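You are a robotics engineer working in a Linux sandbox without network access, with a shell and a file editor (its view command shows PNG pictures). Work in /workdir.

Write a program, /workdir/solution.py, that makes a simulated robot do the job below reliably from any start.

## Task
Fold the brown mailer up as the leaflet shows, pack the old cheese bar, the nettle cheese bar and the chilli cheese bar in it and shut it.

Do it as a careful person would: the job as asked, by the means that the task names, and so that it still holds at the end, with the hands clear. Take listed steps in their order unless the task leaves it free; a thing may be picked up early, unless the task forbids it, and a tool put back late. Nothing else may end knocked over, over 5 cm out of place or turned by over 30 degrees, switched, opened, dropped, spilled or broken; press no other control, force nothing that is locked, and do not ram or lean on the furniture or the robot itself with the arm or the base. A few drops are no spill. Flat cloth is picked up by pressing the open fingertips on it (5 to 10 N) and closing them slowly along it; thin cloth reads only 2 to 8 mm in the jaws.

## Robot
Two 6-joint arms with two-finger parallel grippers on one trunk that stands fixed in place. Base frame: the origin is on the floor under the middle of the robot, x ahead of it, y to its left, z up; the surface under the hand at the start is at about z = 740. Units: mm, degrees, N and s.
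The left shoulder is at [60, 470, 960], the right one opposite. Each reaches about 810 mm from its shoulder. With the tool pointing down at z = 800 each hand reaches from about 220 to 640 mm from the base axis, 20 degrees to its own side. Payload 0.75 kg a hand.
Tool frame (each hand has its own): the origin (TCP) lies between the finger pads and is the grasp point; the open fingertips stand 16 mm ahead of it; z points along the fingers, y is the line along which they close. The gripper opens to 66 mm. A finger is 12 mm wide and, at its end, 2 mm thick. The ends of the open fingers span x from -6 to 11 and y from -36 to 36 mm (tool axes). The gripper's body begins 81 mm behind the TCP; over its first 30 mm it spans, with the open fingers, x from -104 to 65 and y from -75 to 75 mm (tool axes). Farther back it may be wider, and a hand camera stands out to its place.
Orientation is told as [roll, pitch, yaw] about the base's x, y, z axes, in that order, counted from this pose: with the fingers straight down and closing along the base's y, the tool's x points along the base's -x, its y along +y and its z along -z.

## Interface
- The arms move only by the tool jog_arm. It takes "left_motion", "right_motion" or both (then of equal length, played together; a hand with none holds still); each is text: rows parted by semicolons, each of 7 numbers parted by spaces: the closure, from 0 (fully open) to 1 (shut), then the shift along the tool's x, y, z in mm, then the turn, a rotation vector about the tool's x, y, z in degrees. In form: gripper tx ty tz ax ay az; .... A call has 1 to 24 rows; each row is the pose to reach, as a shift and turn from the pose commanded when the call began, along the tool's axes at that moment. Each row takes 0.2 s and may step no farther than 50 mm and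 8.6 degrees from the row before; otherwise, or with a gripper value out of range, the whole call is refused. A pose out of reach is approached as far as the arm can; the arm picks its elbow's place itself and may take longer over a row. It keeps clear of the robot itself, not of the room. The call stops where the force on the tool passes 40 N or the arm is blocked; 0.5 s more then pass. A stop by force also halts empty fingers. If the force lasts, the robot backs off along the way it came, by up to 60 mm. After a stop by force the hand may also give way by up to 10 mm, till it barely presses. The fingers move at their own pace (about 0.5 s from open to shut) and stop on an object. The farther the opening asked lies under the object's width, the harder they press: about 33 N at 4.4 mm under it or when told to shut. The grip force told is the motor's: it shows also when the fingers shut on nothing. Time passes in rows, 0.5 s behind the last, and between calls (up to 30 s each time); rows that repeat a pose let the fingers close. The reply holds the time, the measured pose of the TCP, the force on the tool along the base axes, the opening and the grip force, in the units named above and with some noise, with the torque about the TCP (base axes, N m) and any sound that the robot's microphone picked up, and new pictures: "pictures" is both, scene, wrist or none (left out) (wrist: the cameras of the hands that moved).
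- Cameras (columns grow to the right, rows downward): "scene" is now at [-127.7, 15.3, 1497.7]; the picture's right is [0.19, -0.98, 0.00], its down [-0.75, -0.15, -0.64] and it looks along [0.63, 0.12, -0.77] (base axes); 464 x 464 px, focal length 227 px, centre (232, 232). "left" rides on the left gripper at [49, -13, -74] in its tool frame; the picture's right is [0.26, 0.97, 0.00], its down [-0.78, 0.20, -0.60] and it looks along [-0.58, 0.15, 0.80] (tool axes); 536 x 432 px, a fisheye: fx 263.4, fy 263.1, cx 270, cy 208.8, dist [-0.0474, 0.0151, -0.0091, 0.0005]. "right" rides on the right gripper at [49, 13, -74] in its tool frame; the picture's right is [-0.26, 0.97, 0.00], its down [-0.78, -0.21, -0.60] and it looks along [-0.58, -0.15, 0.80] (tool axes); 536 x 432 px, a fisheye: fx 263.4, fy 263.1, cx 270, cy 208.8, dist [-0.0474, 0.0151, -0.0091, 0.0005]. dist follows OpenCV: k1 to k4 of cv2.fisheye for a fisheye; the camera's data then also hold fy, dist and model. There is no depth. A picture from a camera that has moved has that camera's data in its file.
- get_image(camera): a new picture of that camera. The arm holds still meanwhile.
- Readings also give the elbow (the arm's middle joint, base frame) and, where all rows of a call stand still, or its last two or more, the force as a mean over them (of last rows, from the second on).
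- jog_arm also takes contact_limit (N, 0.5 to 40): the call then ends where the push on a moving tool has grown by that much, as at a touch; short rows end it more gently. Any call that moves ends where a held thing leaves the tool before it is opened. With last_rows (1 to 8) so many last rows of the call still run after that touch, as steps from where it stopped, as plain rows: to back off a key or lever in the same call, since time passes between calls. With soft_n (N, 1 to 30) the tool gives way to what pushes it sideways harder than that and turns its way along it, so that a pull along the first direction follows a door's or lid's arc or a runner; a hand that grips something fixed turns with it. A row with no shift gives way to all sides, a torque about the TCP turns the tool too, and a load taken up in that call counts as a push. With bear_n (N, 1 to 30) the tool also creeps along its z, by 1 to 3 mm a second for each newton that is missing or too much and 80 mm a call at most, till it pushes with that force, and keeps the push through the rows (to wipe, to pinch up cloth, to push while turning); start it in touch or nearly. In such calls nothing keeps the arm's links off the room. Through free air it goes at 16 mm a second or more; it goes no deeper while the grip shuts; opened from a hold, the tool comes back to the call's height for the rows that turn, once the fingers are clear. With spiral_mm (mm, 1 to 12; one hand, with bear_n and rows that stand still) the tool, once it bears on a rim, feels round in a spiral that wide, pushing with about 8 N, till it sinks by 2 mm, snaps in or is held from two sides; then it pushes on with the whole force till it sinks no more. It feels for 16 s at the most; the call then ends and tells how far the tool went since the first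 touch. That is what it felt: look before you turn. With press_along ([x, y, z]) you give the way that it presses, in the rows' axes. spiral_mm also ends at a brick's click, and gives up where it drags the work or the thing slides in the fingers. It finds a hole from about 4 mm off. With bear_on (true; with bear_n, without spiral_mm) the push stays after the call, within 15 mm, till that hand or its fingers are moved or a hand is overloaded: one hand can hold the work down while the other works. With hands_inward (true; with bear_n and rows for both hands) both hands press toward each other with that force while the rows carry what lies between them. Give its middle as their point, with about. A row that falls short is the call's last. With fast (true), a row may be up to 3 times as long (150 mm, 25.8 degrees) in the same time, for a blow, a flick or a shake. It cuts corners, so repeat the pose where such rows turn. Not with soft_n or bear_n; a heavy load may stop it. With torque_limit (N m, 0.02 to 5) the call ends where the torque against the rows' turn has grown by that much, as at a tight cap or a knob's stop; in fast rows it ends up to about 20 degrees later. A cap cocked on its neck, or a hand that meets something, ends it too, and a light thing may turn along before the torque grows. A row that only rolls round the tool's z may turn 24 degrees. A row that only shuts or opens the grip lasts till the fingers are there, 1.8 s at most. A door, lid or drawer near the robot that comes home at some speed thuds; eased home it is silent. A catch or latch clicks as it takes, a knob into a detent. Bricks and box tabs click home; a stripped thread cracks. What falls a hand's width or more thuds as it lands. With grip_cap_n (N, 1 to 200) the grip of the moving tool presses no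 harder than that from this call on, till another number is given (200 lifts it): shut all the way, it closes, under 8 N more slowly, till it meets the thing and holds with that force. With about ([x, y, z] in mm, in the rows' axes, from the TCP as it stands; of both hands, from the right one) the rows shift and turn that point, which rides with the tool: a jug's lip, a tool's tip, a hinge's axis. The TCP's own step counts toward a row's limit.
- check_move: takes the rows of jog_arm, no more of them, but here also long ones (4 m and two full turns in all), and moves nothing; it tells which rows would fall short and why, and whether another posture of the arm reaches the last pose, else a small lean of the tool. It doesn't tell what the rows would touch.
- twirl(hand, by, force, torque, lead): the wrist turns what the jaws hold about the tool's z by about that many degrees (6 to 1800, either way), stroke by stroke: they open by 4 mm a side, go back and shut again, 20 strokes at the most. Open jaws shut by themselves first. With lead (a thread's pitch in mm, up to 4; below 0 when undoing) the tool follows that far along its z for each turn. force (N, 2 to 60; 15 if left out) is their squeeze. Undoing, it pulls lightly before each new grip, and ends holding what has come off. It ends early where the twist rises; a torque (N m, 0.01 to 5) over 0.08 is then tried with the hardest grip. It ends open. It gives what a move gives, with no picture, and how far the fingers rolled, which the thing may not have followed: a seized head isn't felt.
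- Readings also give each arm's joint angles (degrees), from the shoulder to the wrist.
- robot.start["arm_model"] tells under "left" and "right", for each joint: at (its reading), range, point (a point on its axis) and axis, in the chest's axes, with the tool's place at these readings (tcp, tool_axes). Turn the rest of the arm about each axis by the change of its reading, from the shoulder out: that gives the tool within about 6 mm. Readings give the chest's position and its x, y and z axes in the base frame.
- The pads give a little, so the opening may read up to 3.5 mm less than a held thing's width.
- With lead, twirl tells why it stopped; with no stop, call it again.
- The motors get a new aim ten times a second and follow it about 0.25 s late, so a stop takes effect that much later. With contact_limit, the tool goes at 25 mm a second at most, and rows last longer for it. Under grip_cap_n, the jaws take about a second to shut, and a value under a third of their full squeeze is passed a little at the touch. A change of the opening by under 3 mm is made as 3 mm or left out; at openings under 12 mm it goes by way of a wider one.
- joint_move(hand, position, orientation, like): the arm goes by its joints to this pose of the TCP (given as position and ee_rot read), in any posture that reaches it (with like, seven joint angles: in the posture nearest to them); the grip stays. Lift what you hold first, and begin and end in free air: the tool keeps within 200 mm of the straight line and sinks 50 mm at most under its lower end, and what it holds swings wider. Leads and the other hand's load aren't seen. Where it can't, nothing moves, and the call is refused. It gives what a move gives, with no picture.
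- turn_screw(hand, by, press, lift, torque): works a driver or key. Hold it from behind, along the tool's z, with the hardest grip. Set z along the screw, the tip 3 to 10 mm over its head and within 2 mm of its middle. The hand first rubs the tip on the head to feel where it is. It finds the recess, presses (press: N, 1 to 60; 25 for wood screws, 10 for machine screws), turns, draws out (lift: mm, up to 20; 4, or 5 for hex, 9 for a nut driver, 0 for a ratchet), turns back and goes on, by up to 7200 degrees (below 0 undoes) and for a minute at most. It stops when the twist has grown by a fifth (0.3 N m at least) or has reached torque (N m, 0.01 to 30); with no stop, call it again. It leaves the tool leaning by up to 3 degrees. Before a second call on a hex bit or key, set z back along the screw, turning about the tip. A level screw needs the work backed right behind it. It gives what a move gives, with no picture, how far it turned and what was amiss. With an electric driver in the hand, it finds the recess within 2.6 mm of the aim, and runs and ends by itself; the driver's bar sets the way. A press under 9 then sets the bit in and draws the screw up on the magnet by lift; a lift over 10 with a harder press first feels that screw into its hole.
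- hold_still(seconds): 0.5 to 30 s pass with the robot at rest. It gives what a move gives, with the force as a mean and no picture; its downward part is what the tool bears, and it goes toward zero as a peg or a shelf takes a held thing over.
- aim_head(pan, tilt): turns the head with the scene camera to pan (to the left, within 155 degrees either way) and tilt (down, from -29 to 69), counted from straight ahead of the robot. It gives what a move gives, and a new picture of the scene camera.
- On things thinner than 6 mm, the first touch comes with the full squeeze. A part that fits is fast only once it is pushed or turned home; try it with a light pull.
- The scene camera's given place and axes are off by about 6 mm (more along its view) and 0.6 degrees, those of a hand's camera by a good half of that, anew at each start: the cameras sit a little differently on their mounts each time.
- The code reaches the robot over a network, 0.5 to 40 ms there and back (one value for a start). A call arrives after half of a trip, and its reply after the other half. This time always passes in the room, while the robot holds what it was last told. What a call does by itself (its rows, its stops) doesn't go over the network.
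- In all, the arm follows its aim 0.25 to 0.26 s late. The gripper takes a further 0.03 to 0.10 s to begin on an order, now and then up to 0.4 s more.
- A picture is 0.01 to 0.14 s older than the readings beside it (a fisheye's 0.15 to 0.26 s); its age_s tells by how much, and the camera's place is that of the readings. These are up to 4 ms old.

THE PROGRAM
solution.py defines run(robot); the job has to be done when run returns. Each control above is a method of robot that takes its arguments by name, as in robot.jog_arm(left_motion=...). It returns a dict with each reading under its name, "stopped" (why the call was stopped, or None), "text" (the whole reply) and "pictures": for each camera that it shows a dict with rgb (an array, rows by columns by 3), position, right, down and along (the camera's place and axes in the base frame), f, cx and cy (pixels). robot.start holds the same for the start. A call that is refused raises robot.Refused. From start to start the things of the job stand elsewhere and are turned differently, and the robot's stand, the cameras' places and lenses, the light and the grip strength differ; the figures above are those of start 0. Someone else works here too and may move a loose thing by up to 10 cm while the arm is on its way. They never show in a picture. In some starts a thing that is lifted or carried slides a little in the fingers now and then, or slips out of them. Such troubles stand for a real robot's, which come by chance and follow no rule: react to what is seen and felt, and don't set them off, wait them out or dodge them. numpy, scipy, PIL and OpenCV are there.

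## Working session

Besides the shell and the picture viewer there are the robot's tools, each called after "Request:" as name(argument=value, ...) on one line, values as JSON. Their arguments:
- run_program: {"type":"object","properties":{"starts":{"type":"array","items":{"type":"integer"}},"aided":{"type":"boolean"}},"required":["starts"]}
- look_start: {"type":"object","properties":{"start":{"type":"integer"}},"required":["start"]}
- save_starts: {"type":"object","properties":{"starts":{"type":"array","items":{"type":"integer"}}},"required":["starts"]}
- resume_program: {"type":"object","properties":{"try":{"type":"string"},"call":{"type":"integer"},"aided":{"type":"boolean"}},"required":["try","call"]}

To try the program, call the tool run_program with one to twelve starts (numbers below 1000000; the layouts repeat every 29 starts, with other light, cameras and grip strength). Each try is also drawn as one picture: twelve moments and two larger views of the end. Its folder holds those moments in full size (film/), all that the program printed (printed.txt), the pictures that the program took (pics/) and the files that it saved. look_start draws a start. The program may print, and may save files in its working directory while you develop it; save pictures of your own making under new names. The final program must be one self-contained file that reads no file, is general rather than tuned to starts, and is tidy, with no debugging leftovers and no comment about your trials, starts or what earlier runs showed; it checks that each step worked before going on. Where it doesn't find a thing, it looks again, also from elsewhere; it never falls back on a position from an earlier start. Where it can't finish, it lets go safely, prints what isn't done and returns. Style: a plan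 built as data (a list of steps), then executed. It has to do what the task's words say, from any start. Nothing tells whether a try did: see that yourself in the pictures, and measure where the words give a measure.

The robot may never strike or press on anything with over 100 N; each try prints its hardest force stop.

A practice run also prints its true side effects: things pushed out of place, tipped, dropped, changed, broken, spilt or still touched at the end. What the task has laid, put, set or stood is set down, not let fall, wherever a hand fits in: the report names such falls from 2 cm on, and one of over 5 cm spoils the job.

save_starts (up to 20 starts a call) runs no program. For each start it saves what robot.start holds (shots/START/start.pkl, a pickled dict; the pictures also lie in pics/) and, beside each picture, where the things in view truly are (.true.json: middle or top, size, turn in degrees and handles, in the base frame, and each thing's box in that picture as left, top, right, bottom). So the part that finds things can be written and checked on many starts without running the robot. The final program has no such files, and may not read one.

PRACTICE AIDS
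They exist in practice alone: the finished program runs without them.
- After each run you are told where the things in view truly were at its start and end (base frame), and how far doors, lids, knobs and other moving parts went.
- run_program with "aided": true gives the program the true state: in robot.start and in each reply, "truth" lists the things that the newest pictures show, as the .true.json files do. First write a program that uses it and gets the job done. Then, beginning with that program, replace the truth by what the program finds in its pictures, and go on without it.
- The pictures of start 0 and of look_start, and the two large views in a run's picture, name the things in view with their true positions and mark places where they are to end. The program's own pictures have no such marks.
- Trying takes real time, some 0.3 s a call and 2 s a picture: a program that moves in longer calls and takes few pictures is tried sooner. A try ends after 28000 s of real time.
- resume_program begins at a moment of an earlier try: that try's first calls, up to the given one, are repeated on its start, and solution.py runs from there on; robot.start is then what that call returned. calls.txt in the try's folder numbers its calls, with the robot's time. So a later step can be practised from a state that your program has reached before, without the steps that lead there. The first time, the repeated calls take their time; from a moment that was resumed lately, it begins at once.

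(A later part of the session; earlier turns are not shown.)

```bash
cd /workdir && cat src/b_motion.py src/c_model.py
```

```text
# ---------------------------------------------------------------- moving the hands

TABLE = 740.0
OPEN = 66.0
ROW_TIME = 0.2
LEG = 45.0                  # a longer move by the joints may stray from the straight way
ASIDE = (12, -22, 0, 135)   # shoulder and elbow angles at which the wrist has room to turn over
MOUNT = {side: (vec(48.6, -side * 12.9, -73.9), rot(0, 0, side * 165.2) @ rot(0, 36.64, 0) @ rot(0, 0, -90)) for side in (1, -1)}

# An arm's errors: shift and turn of its shoulder, offsets of its six joints, shift and tilt of its tool.
USUAL_ERRORS = vec(0, 0, 2.5, 0, 0.5, 0, 0, 0, 0, 0, 0, 0, -0.85, 0.25, -0.4, 0, 0)
ERROR_DOUBTS = vec(3, 3, 3, 0.7, 0.7, 0.7, 1, 1, 1, 3, 3, 5, 0.7, 0.7, 0.7, 0.3, 0.3)


def fingertip(finger, gap):
    """The end of the finger on the tool's +y or -y side (0: between them), in tool axes."""
    return vec(4.5, finger * gap / 2, 16)


BODY = np.array([((-25, -75, -100), (25, 75, -81)), ((-45, -35, -140), (35, 35, -81)), ((-28, -28, -230), (28, 28, -140)),
                 ((-110, -21, -135), (-45, 21, -92)), ((25, -28, -105), (65, 28, -70))], float)
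FINGER = np.array([((-4, 0, 3), (12, 8, 16)), ((-11, 0, -14), (15, 16, 3)), ((-23, 0, -81), (22, 27, -14))], float)
LOAD = np.array([((-45, -23, -14), (55, 23, 38))], float)


def clearance(tcp, tool, gap, points, loaded=False):
    """How far a hand stays from some points, and its body from the table."""
    finger = FINGER + (0, gap / 2, 0)
    twin = np.sort(finger * (1, -1, 1), axis=1)
    boxes = np.concatenate([BODY, finger, twin] + [LOAD] * loaded)
    local = (points - tcp) @ tool
    local = local[np.abs(local - (0, 0, -90)).max(1) < 190, None]
    apart = np.linalg.norm(np.maximum(np.maximum(boxes[:, 0] - local, local - boxes[:, 1]), 0), axis=2).min(initial=50)
    return min(apart, tcp[2] - TABLE + (BODY * tool[2]).min(1).sum(1).min())


def outline_points(tcp, tool):
    """Points on a hand, for the other one to keep away from."""
    grid = np.stack(np.meshgrid(*[np.linspace(0, 1, 4)] * 3), -1).reshape(-1, 3)
    boxes = np.concatenate([BODY, [((-15, -50, -81), (15, 50, 16))]])
    return tcp + (boxes[:, None, 0] + grid * (boxes[:, None, 1] - boxes[:, None, 0])).reshape(-1, 3) @ tool.T


@dataclass
class Way:
    """A way point of one fingertip.  What is left out stays as it is."""
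    at: object = None       # where the fingertip goes
    by: object = None       # or how far it shifts
    turn: object = None     # the tool's axes
    finger: object = None   # which fingertip is meant
    gap: object = None      # the opening of the fingers
    grip: object = None     # the opening asked for, where a held thing keeps them from it
    push: object = None     # the force that the fingertip is to exert
    place: object = None    # the frame's place, where the mailer is being slid along
    speed: float = 80.0
    time: float = ROW_TIME


@dataclass
class Aim:
    """What a hand is trying to do, in base axes."""
    tcp: np.ndarray
    tool: np.ndarray
    finger: int = 0
    gap: float = OPEN
    grip: float = OPEN
    push: np.ndarray = field(default_factory=lambda: np.zeros(3))

    @property
    def tip(self):
        return self.tcp + self.tool @ fingertip(self.finger, self.gap)


class Hand:
    """One arm, with what is known of its errors."""

    def __init__(self, name, reply):
        self.name = name
        self.side = 1 if name == 'left' else -1
        self.errors, self.mount = USUAL_ERRORS, MOUNT[self.side]
        self.loaded = False
        self.settle(reply)

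    def true_pose(self, q, errors=None):
        """Where the tool really is at these joint readings."""
        e = self.errors if errors is None else errors
        tcp, tool = chain(self.side, q + np.insert(e[6:12], 2, 0))[:2]
        base, shoulder = rot(*e[3:6]), SHOULDER[self.side]
        return shoulder + e[:3] + base @ (tcp + tool @ e[12:15] - shoulder), base @ tool @ rot(*e[15:17], 0)

    def camera(self, q, errors=None):
        """Where the hand's camera really is at these joint readings."""
        tcp, tool = self.true_pose(q, errors)
        return tcp + tool @ self.mount[0], tool @ self.mount[1]

    def readings_in(self, picture):
        """The joint readings at which a picture was taken."""
        position, axes = camera_pose(picture)
        tool = axes @ MOUNT[self.side][1].T
        return nearest(postures(self.side, position - tool @ MOUNT[self.side][0], tool), picture.get('like', self.q))

    def readings_for(self, tcp, tool):
        """The joint readings at which the tool really has this pose."""
        e = self.errors
        base, shoulder = rot(*e[3:6]), SHOULDER[self.side]
        tool = base.T @ tool @ rot(*e[15:17], 0).T
        tcp = shoulder + base.T @ (tcp - e[:3] - shoulder) - tool @ e[12:15]
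        return [wrap(q - np.insert(e[6:12], 2, 0)) for q in postures(self.side, tcp, tool)]

    def joints(self, reply):
        """The joint readings of a reply, made exact with the finer reading of the pose."""
        rough = vec(*reply[self.name + '_joint angles'])
        tool = Rotation.from_euler('xyz', reply[self.name + '_ee_rot'], degrees=True).as_matrix() @ DOWN
        exact = nearest(postures(self.side, vec(*reply[self.name + '_position']), tool) or [rough], rough)
        return exact if np.abs(exact - rough).max() < 1 else rough

    def settle(self, reply):
        """Take the measured pose as the commanded one, as the robot does after a stop."""
        self.q = self.joints(reply)
        self.slack = np.zeros(7)
        self.command = chain(self.side, self.q)[:2]
        gap = float(np.clip(reply[self.name + '_opening'], 0, OPEN))
        self.aim = Aim(*self.true_pose(self.q), gap=gap, grip=gap)

    def follow(self, aim):
        """The pose to command next so that the soft arm ends up where it is aimed."""
        options = self.readings_for(aim.tcp, aim.tool)
        if not options:
            raise Trouble(f'the {self.name} hand cannot reach')
        q = nearest(options, self.q)
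        if room(q) < 0 or np.abs(q - self.q).max() > 120:
            raise Trouble(f'the {self.name} arm would meet a joint limit')
        self.slack = np.clip(self.slack + (q - self.q) / 0.1, -1, 1)
        self.q, self.aim = q, aim
        give = deflection(self.side, q, fingertip(aim.finger, aim.gap), aim.push)
        return chain(self.side, q - give + JOINT_PLAY * self.slack)[:2]

    def spell(self, rows):
        """The text of a motion through these openings and poses, the last of which is then the commanded one."""
        tcp, tool = self.command
        self.command = rows[-1][1:]
        numbers = [(1 - grip / OPEN, *tool.T @ (p - tcp), *rotvec(tool.T @ r)) for grip, p, r in rows]
        return ';'.join(' '.join(f'{x:.3f}' for x in row) for row in numbers)


class Rig:
    """Both hands, moved in a frame on the table that may be mirrored."""

    def __init__(self, robot, scene):
        self.robot, self.scene = robot, scene
        self.reply = robot.start
        self.hands = {1: Hand('left', self.reply), -1: Hand('right', self.reply)}
        self.head = np.zeros(3), np.eye(3)      # how the head's camera sits off its told place
        self.sounds = []
        self.use((0, 0, 0), 1)

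    def use(self, place, side):
        """Work in the frame at (x, y, yaw), with the hand of that side as the near one."""
        self.side = side
        self.mirror = np.diag([1.0, side, 1.0])
        self.origin, self.axes = self.frame(place)
        self.near, self.far = self.hands[side], self.hands[-side]

    def frame(self, place):
        return vec(place[0], place[1], TABLE), rot(0, 0, place[2]) @ self.mirror

    def target(self, aim, way):
        """The aim that a way point sets, coming from the given one."""
        origin, axes = (self.origin, self.axes) if way.place is None else self.frame(way.place)
        finger = aim.finger if way.finger is None else way.finger * self.side
        tool = aim.tool if way.turn is None else axes @ way.turn @ self.mirror
        gap = aim.gap if way.gap is None else way.gap
        grip = way.grip if way.grip is not None else aim.grip if way.gap is None else gap
        push = aim.push if way.push is None else axes @ way.push
        tip = aim.tcp + aim.tool @ fingertip(finger, aim.gap) if way.at is None else origin + axes @ way.at
        if way.by is not None:
            tip = tip + axes @ way.by
        return Aim(tip - tool @ fingertip(finger, gap), tool, finger, gap, grip, push)

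    def path(self, aim, ways):
        """The aims, one a row, that lead through the way points."""
        aims = []
        for way in ways:
            end = self.target(aim, way)
            start = aim.tcp + aim.tool @ fingertip(end.finger, aim.gap)
            turn = rotvec(aim.tool.T @ end.tool)
            time = max(way.time, np.linalg.norm(turn) / 33,
                       np.linalg.norm(end.tip - start) / way.speed + np.linalg.norm(end.push - aim.push) / 60)
            for t in np.linspace(0, 1, int(np.ceil(time / ROW_TIME - 1e-6)) + 1)[1:]:
                tool = aim.tool @ rot(*turn * t)
                gap = aim.gap + t * (end.gap - aim.gap)
                tcp = start + t * (end.tip - start) - tool @ fingertip(end.finger, gap)
                aims.append(Aim(tcp, tool, end.finger, gap, aim.grip + t * (end.grip - aim.grip),
                                aim.push + t * (end.push - aim.push)))
            aim = end
        return aims

    def hear(self, reply):
        self.reply = reply
        if reply.get('heard'):
            self.sounds.append(str(reply['heard']))
        return reply

    def move(self, near=(), far=(), carrying=False, **options):
        """Take the hands through their way points at the same time."""
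        paths = {hand: self.path(hand.aim, ways) for hand, ways in ((self.near, near), (self.far, far)) if ways}
        count = max(map(len, paths.values()))
        rows = {hand: [(aim.grip, *hand.follow(aim)) for aim in aims + aims[-1:] * (count - len(aims))]
                for hand, aims in paths.items()}
        first = 0
        while first < count:
            motions = {hand.name + '_motion': hand.spell(rows[hand][first:first + 24]) for hand in rows}
            stop = self.hear(self.robot.jog_arm(**motions, **options))['stopped']
            if not stop:
                first += 24
            elif 'left the tool' in stop and not carrying:      # a flap has slid along the fingers
                first += int(re.search(r'row (\d+)', stop)[1])
                for hand in rows:
                    hand.command = chain(hand.side, hand.joints(self.reply))[:2]
                    rows[hand][first:first] = [(rows[hand][first - 1][0], *halfway(hand.command, rows[hand][first - 1][1:])),
                                               rows[hand][first - 1]]
                count += 2
            else:
                for hand in rows:
                    hand.settle(self.reply)
                raise Trouble(stop)

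    def insist(self, most=10):
        """Push harder where the near fingertip is held back from its aim, up to a force."""
        hand = self.near
        for _ in range(3):
            miss = self.axes.T @ (hand.aim.tip - self.origin) - self.tip(hand)
            if np.linalg.norm(miss) < 1.5:
                break
            push = hand.aim.push + 0.9 * np.linalg.solve(compliance(hand.side, hand.q), self.axes @ miss)
            self.move([Way(push=self.axes.T @ push * min(1, most / np.linalg.norm(push)), time=0.4)])

    def jump(self, hand, way, then=()):
        """Go through free air by the joints, in the posture that best suits the way points to come."""
        aim = self.target(hand.aim, way)
        aim.gap, aim.grip, aim.push = hand.aim.gap, hand.aim.grip, np.zeros(3)
        q = self.posture(hand, [aim] + self.path(aim, then))
        if q is None:
            raise Trouble(f'the {hand.name} hand cannot reach')
        for stop in self.route(hand, q):
            for leg in np.linspace(hand.q, stop, 2 + int(np.abs(stop - hand.q).max() / LEG))[1:]:
                self.swing(hand, leg)
        hand.aim = aim

    def obstacles(self, hand):
        other = self.hands[-hand.side].aim
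        return np.concatenate([self.scene.points(), outline_points(other.tcp, other.tool)])

    def route(self, hand, goal):
        """Joint readings to pass through so that the hand reaches the goal without touching anything."""
        points = self.obstacles(hand)

        def free(q):
            return clearance(*hand.true_pose(q), hand.aim.gap, points, hand.loaded)

        def shifted(q, *shift):
            tcp, tool = hand.true_pose(q)
            options = hand.readings_for(tcp + shift, tool)
            moved = nearest(options, q) if options else q
            return moved if room(moved) > 2 else q

        def least(stops):
            legs = zip([hand.q] + stops, stops)
            return min(free(q) for a, b in legs for q in np.linspace(a, b, 3 + int(np.abs(b - a).max() / 4))[1:-1])

        turning_over = goal[5] * hand.q[5] < 0 and np.abs(goal - hand.q).max() > 20
        aside = vec(*ASIDE, (goal[4] + hand.q[4]) / 2, np.sign(goal[5]) * 8 if turning_over else goal[5], (goal[6] + hand.q[6]) / 2)
        shifts = [None] + [(x, hand.side * y, z) for x, y, z in ((0, 0, 60), (-20, 90, 40), (-30, 40, 150), (-60, 170, 120))]
        choices = sorted(itertools.product(range(len(shifts)), range(len(shifts)), (1,) if turning_over else (0, 1)),
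                         key=lambda choice: choice[0] + choice[1] + 3 * choice[2])
        wanted, best = min(20, free(hand.q), free(goal)) - 2, (-np.inf, None)
        for first, last, detour in choices:
            stops = [shifted(hand.q, *shifts[first])] if first else []
            stops += [aside] * detour + ([shifted(goal, *shifts[last])] if last else []) + [goal]
            best = max(best, (least(stops), stops), key=lambda rated: rated[0])
            if best[0] >= wanted:
                break
        return best[1]

    def swing(self, hand, q, splits=3):
        """Go straight to these joint readings, in shorter legs if the robot asks for that."""
        goal = q - deflection(hand.side, q, np.zeros(3), np.zeros(3))
        tcp, tool = chain(hand.side, goal)[:2]
        angles = Rotation.from_matrix(tool @ DOWN).as_euler('xyz', degrees=True)
        try:
            self.hear(self.robot.joint_move(hand=hand.name, position=tcp.tolist(), orientation=angles.tolist(),
                                            like=goal.tolist()))
        except self.robot.Refused as refusal:
            if not splits:
                raise Trouble(f'the {hand.name} arm found no way: {refusal}')
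            self.swing(hand, (hand.q + q) / 2, splits - 1)
            return self.swing(hand, q, splits - 1)
        if self.reply['stopped']:
            hand.settle(self.reply)
            raise Trouble(self.reply['stopped'])
        hand.q, hand.command, hand.slack = q, (tcp, tool), np.zeros(7)
        hand.aim = Aim(*hand.true_pose(q), gap=hand.aim.gap, grip=hand.aim.grip)

    @staticmethod
    def stretch(hand, aim):
        """How far the wrist is from the shoulder."""
        return np.linalg.norm(aim.tcp - HAND * aim.tool[:, 2] - SHOULDER[hand.side])

    @staticmethod
    def posture(hand, aims):
        """Joint readings for the first aim from which all of them can be followed, or None."""
        options = [hand.readings_for(aim.tcp, aim.tool) for aim in aims]
        if not all(options):
            return None
        for start in options[0]:
            track = [start]
            for choice in options[1:]:
                track.append(track[-1] + wrap(nearest(choice, track[-1]) - track[-1]))
            if min(map(room, track)) > 3:
                return start
        return None

    def wait(self, seconds):
        self.hear(self.robot.hold_still(seconds=seconds))

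    def opening(self, hand):
        return self.reply[hand.name + '_opening']

    def tip(self, hand):
        """Where the fingertip that is being moved has got to."""
        tcp, tool = hand.true_pose(hand.joints(self.reply))
        return self.axes.T @ (tcp + tool @ fingertip(hand.aim.finger, self.opening(hand)) - self.origin)


# ---------------------------------------------------------------- the mailer

CARD = 3.0
WALL_X, LID_X, TUCK_X = 59.0, 118.2, 232.7
EAR_Y, OUTER_Y, TOP_Y, INNER_Y, WING_Y = 100.0, 103.3, 162.3, 169.1, 92.0


@dataclass
class Panel:
    parent: object
    hinge: np.ndarray       # a point of the crease in the flat blank
    axis: np.ndarray        # folding up turns the panel about this
    outline: np.ndarray     # corners in the flat blank


def build_panels():
    """The panels of the blank by name; those of one side are named (part, side)."""
    def panel(parent, x, y, axis, outline):
        return Panel(parent, vec(x, y, CARD / 2), vec(*axis), np.array(outline, float))

    def both_halves(half):
        return half + [(x, -y) for x, y in reversed(half)]

    ear = [(62.5, 100), (117, 100), (115, 130), (101, 156), (67, 156), (63, 152)]
    wing = [(122, 92), (227.4, 92), (209.5, 142), (170, 142), (160, 137), (150, 131), (141, 124), (133, 116.5),
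            (127, 108.5), (123.5, 101)]
    foot = [(54.5, 227.6), (43, 227.6), (41, 230.5), (23, 230.5), (21, 227.6)]
    tuck = [(TUCK_X, 87.5), (266, 87.5), (273.5, 86), (280, 82), (284, 75.5), (285.5, 68)]
    panels = {
        'floor': panel(None, 0, 0, (0, 0, 0), both_halves([(-WALL_X, OUTER_Y), (WALL_X, OUTER_Y)])),
        'front': panel('floor', -WALL_X, 0, (0, 1, 0), both_halves([(-WALL_X, EAR_Y), (-119, EAR_Y), (-119, 12), (-109, 4)])),
        'back': panel('floor', WALL_X, 0, (0, -1, 0), both_halves([(WALL_X, EAR_Y), (LID_X, EAR_Y)])),
        'lid': panel('back', LID_X, 0, (0, -1, 0), both_halves([(LID_X, WING_Y), (TUCK_X, WING_Y)])),
        'tuck': panel('lid', TUCK_X, 0, (0, -1, 0), both_halves(tuck)),
    }
    for side in (1, -1):
        for name, parent, y, outline in (
                ('front ear', 'front', EAR_Y, [(-x, y) for x, y in ear]),
                ('back ear', 'back', EAR_Y, ear),
                ('wing', 'lid', WING_Y, wing),
                ('outer', 'floor', OUTER_Y, [(-61, OUTER_Y), (61, OUTER_Y), (61, TOP_Y), (-61, TOP_Y)]),
                ('top', ('outer', side), TOP_Y, [(-58, TOP_Y), (58, TOP_Y), (58, INNER_Y), (-58, INNER_Y)]),
                ('inner', ('top', side), INNER_Y, [(-58, INNER_Y), (58, INNER_Y)] + foot + [(-x, y) for x, y in reversed(foot)])):
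            panels[name, side] = panel(parent, 0, side * y, (side, 0, 0), [(x, side * y) for x, y in outline])
    return panels


PANELS = build_panels()


def folded(angles):
    """For each panel the rotation and shift that take it from the flat blank to its folded place."""
    poses = {None: (np.eye(3), np.zeros(3))}
    for name, panel in PANELS.items():
        turn, shift = poses[panel.parent]
        bend = rot(*panel.axis * angles.get(name, 0))
        poses[name] = (turn @ bend, shift + turn @ (panel.hinge - bend @ panel.hinge))
    return poses


def on(name, angles, x, y, z=CARD / 2):
    """Where a point of the flat blank is when the creases have these angles."""
    turn, shift = folded(angles)[name]
    return turn @ vec(x, y, z) + shift


def spread(outline, step=9):
    """Points all over a flat shape and along its edges."""
    corners = np.array(outline, np.float32)
    grid = itertools.product(*(np.arange(low + step / 2, high, step) for low, high in zip(corners.min(0), corners.max(0))))
    inside = [point for point in grid if cv2.pointPolygonTest(corners, tuple(map(float, point)), False) > 0]
    rim = [point for a, b in zip(corners, np.roll(corners, 1, 0)) for point in np.linspace(a, b, 2 + int(np.linalg.norm(a - b) / step))]
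    return np.array(inside + rim, float)


def lifted(points, z):
    return np.column_stack([points, np.full(len(points), z)])


def placed(points, place):
    """Points of a frame on the table, in the base frame."""
    return points @ rot(0, 0, place[2]).T + (place[0], place[1], TABLE)


def rectangle(length, width):
    return np.array([(1, 1), (-1, 1), (-1, -1), (1, -1)]) * (length / 2, width / 2)


BAR = vec(90, 46, 18)
BAR_POINTS = lifted(spread(rectangle(*BAR[:2])), BAR[2])
PANEL_POINTS = {name: lifted(spread(panel.outline), CARD / 2) for name, panel in PANELS.items()}
BASE_POINTS = np.array([(x, y, 833) for x in (185, 160, 130) for y in range(-600, 601, 12)], float)


@dataclass
class Scene:
    """What is known of the things on the table."""
    place: object = None                            # the mailer's x, y and yaw
    angles: dict = field(default_factory=dict)      # how far its creases are bent
    bars: dict = field(default_factory=dict)        # x, y and yaw of each bar that lies about
    packed: list = field(default_factory=list)      # the bars that are in the box
    leaflet: np.ndarray = field(default_factory=lambda: np.zeros((0, 3)))
    table: np.ndarray = field(default_factory=lambda: np.zeros((0, 3)))     # points that are bare table

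    def mailer_points(self):
        if self.place is None:
            return np.zeros((0, 3))
        poses = folded(self.angles)
        return placed(np.concatenate([PANEL_POINTS[name] @ poses[name][0].T + poses[name][1] for name in PANELS]), self.place)

    def points(self):
        return np.concatenate([self.mailer_points(), self.leaflet, BASE_POINTS] + [placed(BAR_POINTS, bar) for bar in self.bars.values()])
```

```bash
cd /workdir && cat src/d_vision.py
```

```text
# ---------------------------------------------------------------- pictures

CARD_TINT = 0.15        # how much redder than blue the card is, beside the table's grey


def camera_pose(picture):
    return vec(*picture['position']), Rotation.from_matrix(np.column_stack([picture[k] for k in ('right', 'down', 'along')])).as_matrix()


def sample(image, pixels, order=1):
    return map_coordinates(image, [pixels[..., 1], pixels[..., 0]], order=order, cval=0)


class View:
    """A picture with its colours balanced on the table, and the place of its camera."""

    def __init__(self, picture, pose=None, mount=None):
        self.position, self.axes = pose or camera_pose(picture)
        self.focal, self.centre = vec(picture['f'], picture.get('fy', picture['f'])), vec(picture['cx'], picture['cy'])
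        self.warp = np.array([*picture['dist'][::-1], 1]) if 'dist' in picture else None
        rgb = cv2.GaussianBlur(picture['rgb'].astype(np.float32), (0, 0), 0.7)
        pixels = np.dstack(np.meshgrid(np.arange(rgb.shape[1]), np.arange(rgb.shape[0])))
        clear = np.zeros(rgb.shape[:2], np.uint8)
        clear[3:-3, 3:-3] = 1
        if mount is not None:
            clear[np.linalg.norm(pixels - self.centre, axis=2) > 258] = 0
            for shape in FINGER_SHAPES:
                cv2.fillPoly(clear, [self.project(shape, mount).round().astype(np.int32)], 0)
            clear = cv2.erode(clear, np.ones((9, 9)))
        ground = self.on_level(pixels[::4, ::4], TABLE)
        colours = rgb[::4, ::4][(np.abs(ground[..., :2] - (480, 0)) < (220, 520)).all(2) & (clear[::4, ::4] > 0)]
        if len(colours) < 200:
            raise Trouble('a camera does not see the table')
        colours = colours[colours.sum(1) > 0.5 * np.percentile(colours.sum(1), 95)]
        warmth = (colours[:, 0] - colours[:, 2]) / colours.sum(1)
        self.rgb = rgb / np.median(colours[np.abs(warmth - np.percentile(warmth, 8)) < 0.03], 0)
        red, green, blue = np.moveaxis(self.rgb, 2, 0)
        self.light, self.warm = self.rgb.mean(2), red - blue
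        self.tint = self.warm / (3 * self.light + 0.01)
        hue = (green - blue) / np.maximum(self.warm, 0.01)
        self.clear = (clear > 0).astype(np.float32)
        self.card = ((self.tint > CARD_TINT / 2) & (self.tint < 2.2 * CARD_TINT) & (np.abs(hue - 0.57) < 0.28) & (self.light > 0.25)) * self.clear
        self.vote = np.where(self.card > 0, 1, -1.0 * (self.light > 0.5) * (self.tint < CARD_TINT / 2) * self.clear).astype(np.float32)

    def project(self, points, pose=None):
        position, axes = pose or (self.position, self.axes)
        local = (points - position) @ axes
        if self.warp is None:
            return self.centre + self.focal * local[..., :2] / np.maximum(local[..., 2:], 1)
        off = np.hypot(local[..., :1], local[..., 1:2]) + 1e-9
        angle = np.minimum(np.arctan2(off, local[..., 2:]), 1.6)
        return self.centre + self.focal * local[..., :2] * angle * np.polyval(self.warp, angle ** 2) / off

    def rays(self, pixels, axes=None):
        flat = (pixels - self.centre) / self.focal
        off = np.linalg.norm(flat, axis=-1, keepdims=True) + 1e-9
        angle = np.arctan(off) if self.warp is None else off
        for _ in range(0 if self.warp is None else 6):
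            angle = np.minimum(off / np.polyval(self.warp, angle ** 2), 1.6)
        return np.concatenate([np.sin(angle) * flat / off, np.cos(angle)], -1) @ (self.axes if axes is None else axes).T

    def from_above(self, image, place, length, width, step, z=0):
        """A part of an image as it would look from straight above, with rows along the x of a frame on the table."""
        x, y = np.meshgrid(np.arange(-length / 2, length / 2, step), np.arange(-width / 2, width / 2, step), indexing='ij')
        points = placed(np.dstack([x, y, np.full(x.shape, z)]), place)
        return points, cv2.remap(image, self.project(points).astype(np.float32), None, cv2.INTER_LINEAR)

    def on_level(self, pixels, z):
        """Where the rays of some pixels meet a level plane."""
        rays = self.rays(pixels)
        return self.position + rays * (z - self.position[2]) / np.minimum(rays[..., 2:], -1e-3)


def finger_shapes():
    """Outlines, in tool axes, that together cover the open fingers."""
    corners = np.array([(10, 0, 16), (-1, 0, 16), (19, 25, -34), (19, 3, -34), (-18, 25, -34), (-18, 3, -34), (33, 28, -48), (33, 4, -48),
                        (-27, 28, -56), (-27, 5, -56), (22, 28, -72), (22, 4, -72), (-24, 4, -75), (-24, 28, -75)]) + (0, OPEN / 2, 0)
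    return [np.concatenate([np.linspace(p, q, 6) for p, q in ((a, b), (b, tip), (tip, a))]) * (1, side, 1)
            for side in (1, -1) for a, b in itertools.combinations(corners, 2) for tip in corners[:2]]


FINGER_SHAPES = finger_shapes()


def find_mount(view, light, mount):
    """Where a camera really sits on its hand, from the outline of the open fingertips."""
    points, along = [], []
    for side in (1, -1):
        outer, inner = vec(9.67, side * 33.17, 16.06), vec(-0.74, side * 33.17, 16.06)
        for start, way, low, high, count, sign in ((outer, vec(0.18, side * 0.5, -1), 2.5, 22, 10, 1), (inner, vec(1, 0, 0), 2.6, 7.8, 5, 1),
                                                   (inner, vec(-0.34, side * 0.09, -1), 4, 35, 10, -1)):
            points += [start + way * step for step in np.linspace(low, high, count)]
            along += [way * side * sign] * count
    points, along = np.array(points), np.array(along)

    def pose(change):
        return mount[0] + change[:3], mount[1] @ rot(*change[3:])

    change = np.zeros(6)
    for width in (14, 6, 3, 2):
        pixels = view.project(points, pose(change))
        normals = (view.project(points + along / 10, pose(change)) - pixels)[:, ::-1] * (1, -1)
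        normals /= np.linalg.norm(normals, axis=1, keepdims=True)
        line = pixels[:, None] + normals[:, None] * np.arange(-width, width + 0.1, 0.25)[:, None]
        profile = sample(light, line)
        profile *= np.sign(np.mean(profile[:, -1] - profile[:, 0]))
        step = np.gradient(profile, axis=1).argmax(1)
        found = line[np.arange(len(line)), step]
        good = (profile[:, -1] - profile[:, 0] > 0.2) & (step > 0) & (step < line.shape[1] - 1)
        change = least_squares(lambda c: np.append(((view.project(points, pose(c)) - found) * normals).sum(1)[good],
                                                   0.4 * c / (3, 3, 3, 0.3, 0.3, 0.3)), change, loss='soft_l1', f_scale=0.3).x
    return pose(change)


# ---------------------------------------------------------------- finding the mailer

def rim(outline, step, margin=0.0):
    """Points along an outline and the outward normal at each."""
    sense = np.sign(cv2.contourArea(outline.astype(np.float32), oriented=True))
    points, normals = [], []
    for a, b in zip(outline, np.roll(outline, -1, 0)):
        count = max(1, round(np.linalg.norm(b - a) / step))
        points += [a + (b - a) * (k + margin) / count for k in range(count)]
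        normals += [sense * unit(b - a)[::-1] * (1, -1)] * count
    return np.array(points), np.array(normals)


def blank_map():
    """Which panel each square millimetre of the flat blank belongs to."""
    labels = np.full((600, 600), -1, np.int16)
    for index, panel in enumerate(PANELS.values()):
        cv2.fillPoly(labels, [((panel.outline[:, ::-1] + 300) * 8).round().astype(np.int32)], index, shift=3)
    return labels


NAMES = list(PANELS)
BLANK_MAP = blank_map()
RIMS = [rim(panel.outline, 3.5, 0.5) for panel in PANELS.values()]
EDGE_PANEL = np.concatenate([np.full(len(points), index) for index, (points, _) in enumerate(RIMS)])
EDGE_POINT = lifted(np.concatenate([points for points, _ in RIMS]), CARD / 2)
EDGE_NORMAL = lifted(np.concatenate([normals for _, normals in RIMS]), 0)
SHAPES = [lifted(rim(panel.outline, 35)[0], CARD / 2) for panel in PANELS.values()]


class Fit:
    """The mailer's place and creases, and small changes of the cameras' poses, made to agree with some views."""

    def __init__(self, views, place, angles, place_doubt, angle_doubts, camera_doubt):
        self.views = views
        self.prior = np.concatenate([place, [angles.get(name, 0) for name in NAMES], np.zeros(6 * len(views))])
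        self.doubt = np.concatenate([np.multiply(place_doubt, (1, 1, 0.4)), [angle_doubts.get(name, 0) for name in NAMES],
                                     np.tile(np.repeat(camera_doubt, 3), len(views))])
        self.values, self.free = self.prior.copy(), np.flatnonzero(self.doubt)
        self.match, self.seen, self.information = 0, 0, None

    @property
    def place(self):
        return self.values[:3].copy()

    @property
    def angles(self):
        return dict(zip(NAMES, self.values[3:]))

    def poses(self, values):
        """The turns and shifts of the panels and the poses of the cameras, all in the mailer's frame."""
        panels = folded(dict(zip(NAMES, values[3:])))
        frame, origin = rot(0, 0, values[2]), vec(*values[:2], TABLE)
        cameras = [(frame.T @ (view.position + change[:3] - origin), frame.T @ rot(*change[3:]) @ view.axes)
                   for view, change in zip(self.views, values[3 + len(NAMES):].reshape(-1, 6))]
        return np.array([panels[name][0] for name in NAMES]), np.array([panels[name][1] for name in NAMES]), cameras

    def overlap(self, values):
        """How much card, less how much of other things, the views show where the mailer is taken to be."""
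        turns, shifts, cameras = self.poses(values)
        shapes = [shape @ turn.T + shift for shape, turn, shift in zip(SHAPES, turns, shifts)]
        total, ends = 0, np.cumsum([len(shape) for shape in shapes])[:-1]
        for view, camera in zip(self.views, cameras):
            mask = np.zeros(view.vote.shape, np.uint8)
            for pixels in np.split((view.project(np.concatenate(shapes), camera) * 8).astype(np.int32), ends):
                cv2.fillPoly(mask, [pixels], 1, shift=3)
            total += cv2.mean(view.vote, mask)[0] * cv2.countNonZero(mask)
        return total

    def search(self, scales=(0.6, 0.3, 0.15, 0.07), least=1.0):
        """Climb to the best overlap, in what is doubted by more than the least."""
        def score(values):
            return self.overlap(values) - 10 * np.sum(((values - self.prior)[self.free] / self.doubt[self.free]) ** 2)

        best = score(self.values)
        for scale in scales:
            for _ in range(10):
                before = best
                for index, sign in itertools.product(np.flatnonzero(self.doubt > least), (1, -1)):
                    trial = self.values.copy()
                    trial[index] += sign * scale * self.doubt[index]
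                    rating = score(trial)
                    if rating > best:
                        best, self.values = rating, trial
                if best == before:
                    break
        return best

    @staticmethod
    def depth(turns, shifts, origin, rays):
        """How far each ray goes till it meets the mailer."""
        starts = np.einsum('pi,pij->pj', origin - shifts, turns)[:, None]
        ways = rays @ turns
        length = (CARD / 2 - starts[..., 2]) / (ways[..., 2] + 1e-9)
        cells = np.clip(starts[..., :2] + length[..., None] * ways[..., :2] + 300.5, 0, 599).astype(int)
        hit = (BLANK_MAP[cells[..., 0], cells[..., 1]] == np.arange(len(NAMES))[:, None]) & (length > 0)
        return np.where(hit, length, np.inf).min(0)

    def edges(self, view, turns, shifts, camera, chosen=slice(None)):
        """The edge points in sight: their panels, places in the blank, pixels, outward normals, and the depth behind them."""
        panel, point, normal = EDGE_PANEL[chosen], EDGE_POINT[chosen], EDGE_NORMAL[chosen]
        centre = np.einsum('nij,nj->ni', turns[panel], point) + shifts[panel]
        face, out = turns[panel][:, :, 2], np.einsum('nij,nj->ni', turns[panel], normal)
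        sight = centre - camera[0]
        across = np.cross(sight, np.cross(face, out))
        across *= np.sign((across * out).sum(1, keepdims=True)) / np.linalg.norm(across, axis=1, keepdims=True)
        rise = np.sign((across * face).sum(1, keepdims=True)) * CARD / 2
        pixels = view.project(centre + rise * face, camera)
        along = view.project(centre + rise * face + np.cross(face, out) / 10, camera) - pixels
        normals = along[:, ::-1] * (1, -1) / (np.linalg.norm(along, axis=1, keepdims=True) + 1e-9)
        normals *= np.sign(((view.project(centre + rise * face + across / 10, camera) - pixels) * normals).sum(1, keepdims=True))
        behind = np.min([self.depth(turns, shifts, camera[0], view.rays(pixels + step * normals, camera[1])) for step in (1.5, 4)], 0)
        behind -= np.linalg.norm(sight, axis=1)
        keep = (behind > 6) & (sample(view.clear, pixels, 0) > 0)
        return panel[keep], (point + rise * (0, 0, 1))[keep], pixels[keep], normals[keep], behind[keep]

    def refine(self, widths=(8, 4, 2.5, 2)):
        """Bring the mailer's outline onto the edges between card and other things."""
        for width in widths:
            turns, shifts, cameras = self.poses(self.values)
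            matches, self.seen = [], 0
            for view, camera in zip(self.views, cameras):
                panel, point, pixels, normals, behind = self.edges(view, turns, shifts, camera)
                line = pixels[:, None] + normals[:, None] * np.arange(-width, width + 0.1, 0.25)[:, None]
                slope = -4 * np.gradient(sample(view.warm, line), axis=1) * sample(view.clear, line, 0)
                step = slope.argmax(1)
                found = line[np.arange(len(line)), step]
                outer = np.isinf(behind) & (sample(view.light, pixels + 4 * normals) > 0.45) & (sample(view.light, pixels - 4 * normals) > 0.25)
                good = outer & (slope.max(1) > 0.035) & (step > 0) & (step < line.shape[1] - 1)
                good &= (sample(view.card, found - 3 * normals, 0) > 0) & (sample(view.tint, found + 3 * normals) < CARD_TINT / 2)
                matches.append((panel[good], point[good], found[good], normals[good]))
                self.seen += outer.sum()

            def misses(free):
                values = self.values.copy()
                values[self.free] = free
                turns, shifts, cameras = self.poses(values)
                apart = [((view.project(np.einsum('nij,nj->ni', turns[panel], point) + shifts[panel], camera) - found) * normals).sum(1)
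                         for view, camera, (panel, point, found, normals) in zip(self.views, cameras, matches)]
                soft = max(0.6, width / 4)
                apart = np.concatenate(apart)
                return np.append(np.sign(apart) * soft * np.sqrt(np.log1p((apart / soft) ** 2)) / 1.5,
                                 (free - self.prior[self.free]) / self.doubt[self.free])

            result = least_squares(misses, self.values[self.free], x_scale=self.doubt[self.free], max_nfev=12)
            self.values[self.free], self.information = result.x, result.jac.T @ result.jac
            self.match = np.sum(np.abs(result.fun[:-len(self.free)]) < 0.55) / max(self.seen, 1)
        return self

    def scan(self, name, low, high):
        """Turn a flap through a range of angles, and leave it where its edges show best."""
        index, ratings = NAMES.index(name), []
        angles = np.arange(low, high, 1.5)
        for angle in angles:
            self.values[3 + index] = angle
            turns, shifts, cameras = self.poses(self.values)
            rating = 0
            for view, camera in zip(self.views, cameras):
                pixels, normals = self.edges(view, turns, shifts, camera, EDGE_PANEL == index)[2:4]
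                line = pixels[:, None] + normals[:, None] * np.arange(-2, 2.1)[:, None]
                shade = np.abs(np.diff(np.log(sample(view.light, line) + 0.1))) + 2 * np.abs(np.diff(sample(view.tint, line)))
                inside = sample(view.card, pixels - 4 * normals, 0)
                rating += np.sum(np.minimum(shade @ (0.5, 1, 1, 0.5) / 0.2, 1) * inside - 0.4)
            ratings.append(rating)
        self.values[3 + index] = angles[np.argmax(ratings)]
        return angles, ratings


def find_mailer(view, angles):
    """Search the whole table for the mailer, bent as it is taken to be."""
    pixels = np.argwhere(view.card > 0)[:, ::-1]
    ground = view.on_level(pixels, TABLE)
    mask = np.zeros(view.card.shape, np.uint8)
    mask[tuple(pixels[(np.abs(ground[:, :2] - (400, 0)) < (300, 500)).all(1)].T[::-1])] = 1
    count, _, stats, middles = cv2.connectedComponentsWithStats(cv2.morphologyEx(mask, cv2.MORPH_CLOSE, np.ones((5, 5))))
    if count < 2:
        raise Trouble('the mailer is not in sight')
    body = Scene(vec(0, 0, 0), angles).mailer_points().mean(0)
    middle = view.on_level(middles[1 + stats[1:, cv2.CC_STAT_AREA].argmax()], body[2])
    fits = [Fit([view], vec(*(middle - rot(0, 0, yaw) @ body)[:2], yaw), angles, 50, {}, (0, 0)) for yaw in range(-180, 180, 30)]
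    return max(fits, key=lambda fit: fit.search((0.4, 0.2, 0.1, 0.04))).place


# ---------------------------------------------------------------- finding the other things

BAR_COLOURS = {'old': ((0.3, 0.3, 0.28), (1.5, 1.2, 0.55)),       # sleeve and cheese, against the table's grey
               'nettle': ((0.55, 0.88, 0.45), (1.4, 1.4, 1.05)),
               'chilli': ((1.25, 0.42, 0.36), (1.5, 1.3, 0.8))}
CONTRASTS = np.array([(0.25, 0.25, 0.25), (1.5, -1.5, 0), (0, 1.2, -1.2)], np.float32).T


def bar_pattern(name, step, label):
    """How a bar looks from above, with its label shifted to one side, or hidden."""
    x, y = np.meshgrid(np.arange(-54, 54.1), np.arange(-33, 33.1), indexing='ij')
    image = np.full((*x.shape, 3), 0.9, np.float32)
    image[(np.abs(x) <= BAR[0] / 2) & (np.abs(y) <= BAR[1] / 2)] = BAR_COLOURS[name][1]
    image[(np.abs(x) <= 32) & (np.abs(y) <= BAR[1] / 2)] = BAR_COLOURS[name][0]
    if label is not None:
        image[(np.abs(x) <= 25) & (np.abs(y - label) <= 15)] = 1.25
    return cv2.GaussianBlur(image, (0, 0), step)[::step, ::step] @ CONTRASTS


def find_bar(view, name, middle, size, step, yaws, z=BAR[2] - 2):
    """The best match for a bar in a square around a point: how good it is, and the bar's place."""
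    patterns, best = [bar_pattern(name, step, label) for label in (-4, 4, None)], (0, None)
    image = np.where(view.clear[..., None] > 0, view.rgb, 0.9).astype(np.float32) @ CONTRASTS
    for yaw in yaws:
        points, patch = view.from_above(image, (*middle[:2], yaw), size + 108, size + 66, step, z)
        ripple = np.random.default_rng(0).normal(0, 0.05, patch.shape).astype(np.float32)     # keeps plain areas from matching
        match = np.max([cv2.matchTemplate(patch + ripple, pattern, cv2.TM_CCOEFF_NORMED) for pattern in patterns], 0)
        row, column = np.unravel_index(match.argmax(), match.shape)
        best = max(best, (match[row, column], vec(*points[row + 54 // step, column + 33 // step, :2], yaw)), key=lambda rated: rated[0])
    return best


def find_leaflet(view):
    """Points on an upright wall over the leaflet's foot."""
    points, light = view.from_above(view.light, (760, 0, 0), 420, 1100, 3)
    white = (light > min(1.2, (1 + np.percentile(light, 96)) / 2)) & (view.from_above(view.card, (760, 0, 0), 420, 1100, 3)[1] < 0.3)
    _, labels, stats, _ = cv2.connectedComponentsWithStats(cv2.dilate(white.astype(np.uint8), np.ones((3, 3))))
    if len(stats) < 2 or stats[1:, cv2.CC_STAT_AREA].max() < 1500:
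        return np.zeros((0, 3))
    hull = cv2.convexHull(points[labels == 1 + stats[1:, cv2.CC_STAT_AREA].argmax()][:, :2].astype(np.float32))[:, 0]
    front = rim(hull, 10)
    foot = front[0][(front[1][:, 0] < -0.8) & (front[0][:, 0] < hull[:, 0].min() + 90)]
    return np.concatenate([lifted(foot + (z / 8, 0), TABLE + z) for z in range(0, 281, 14)])
```

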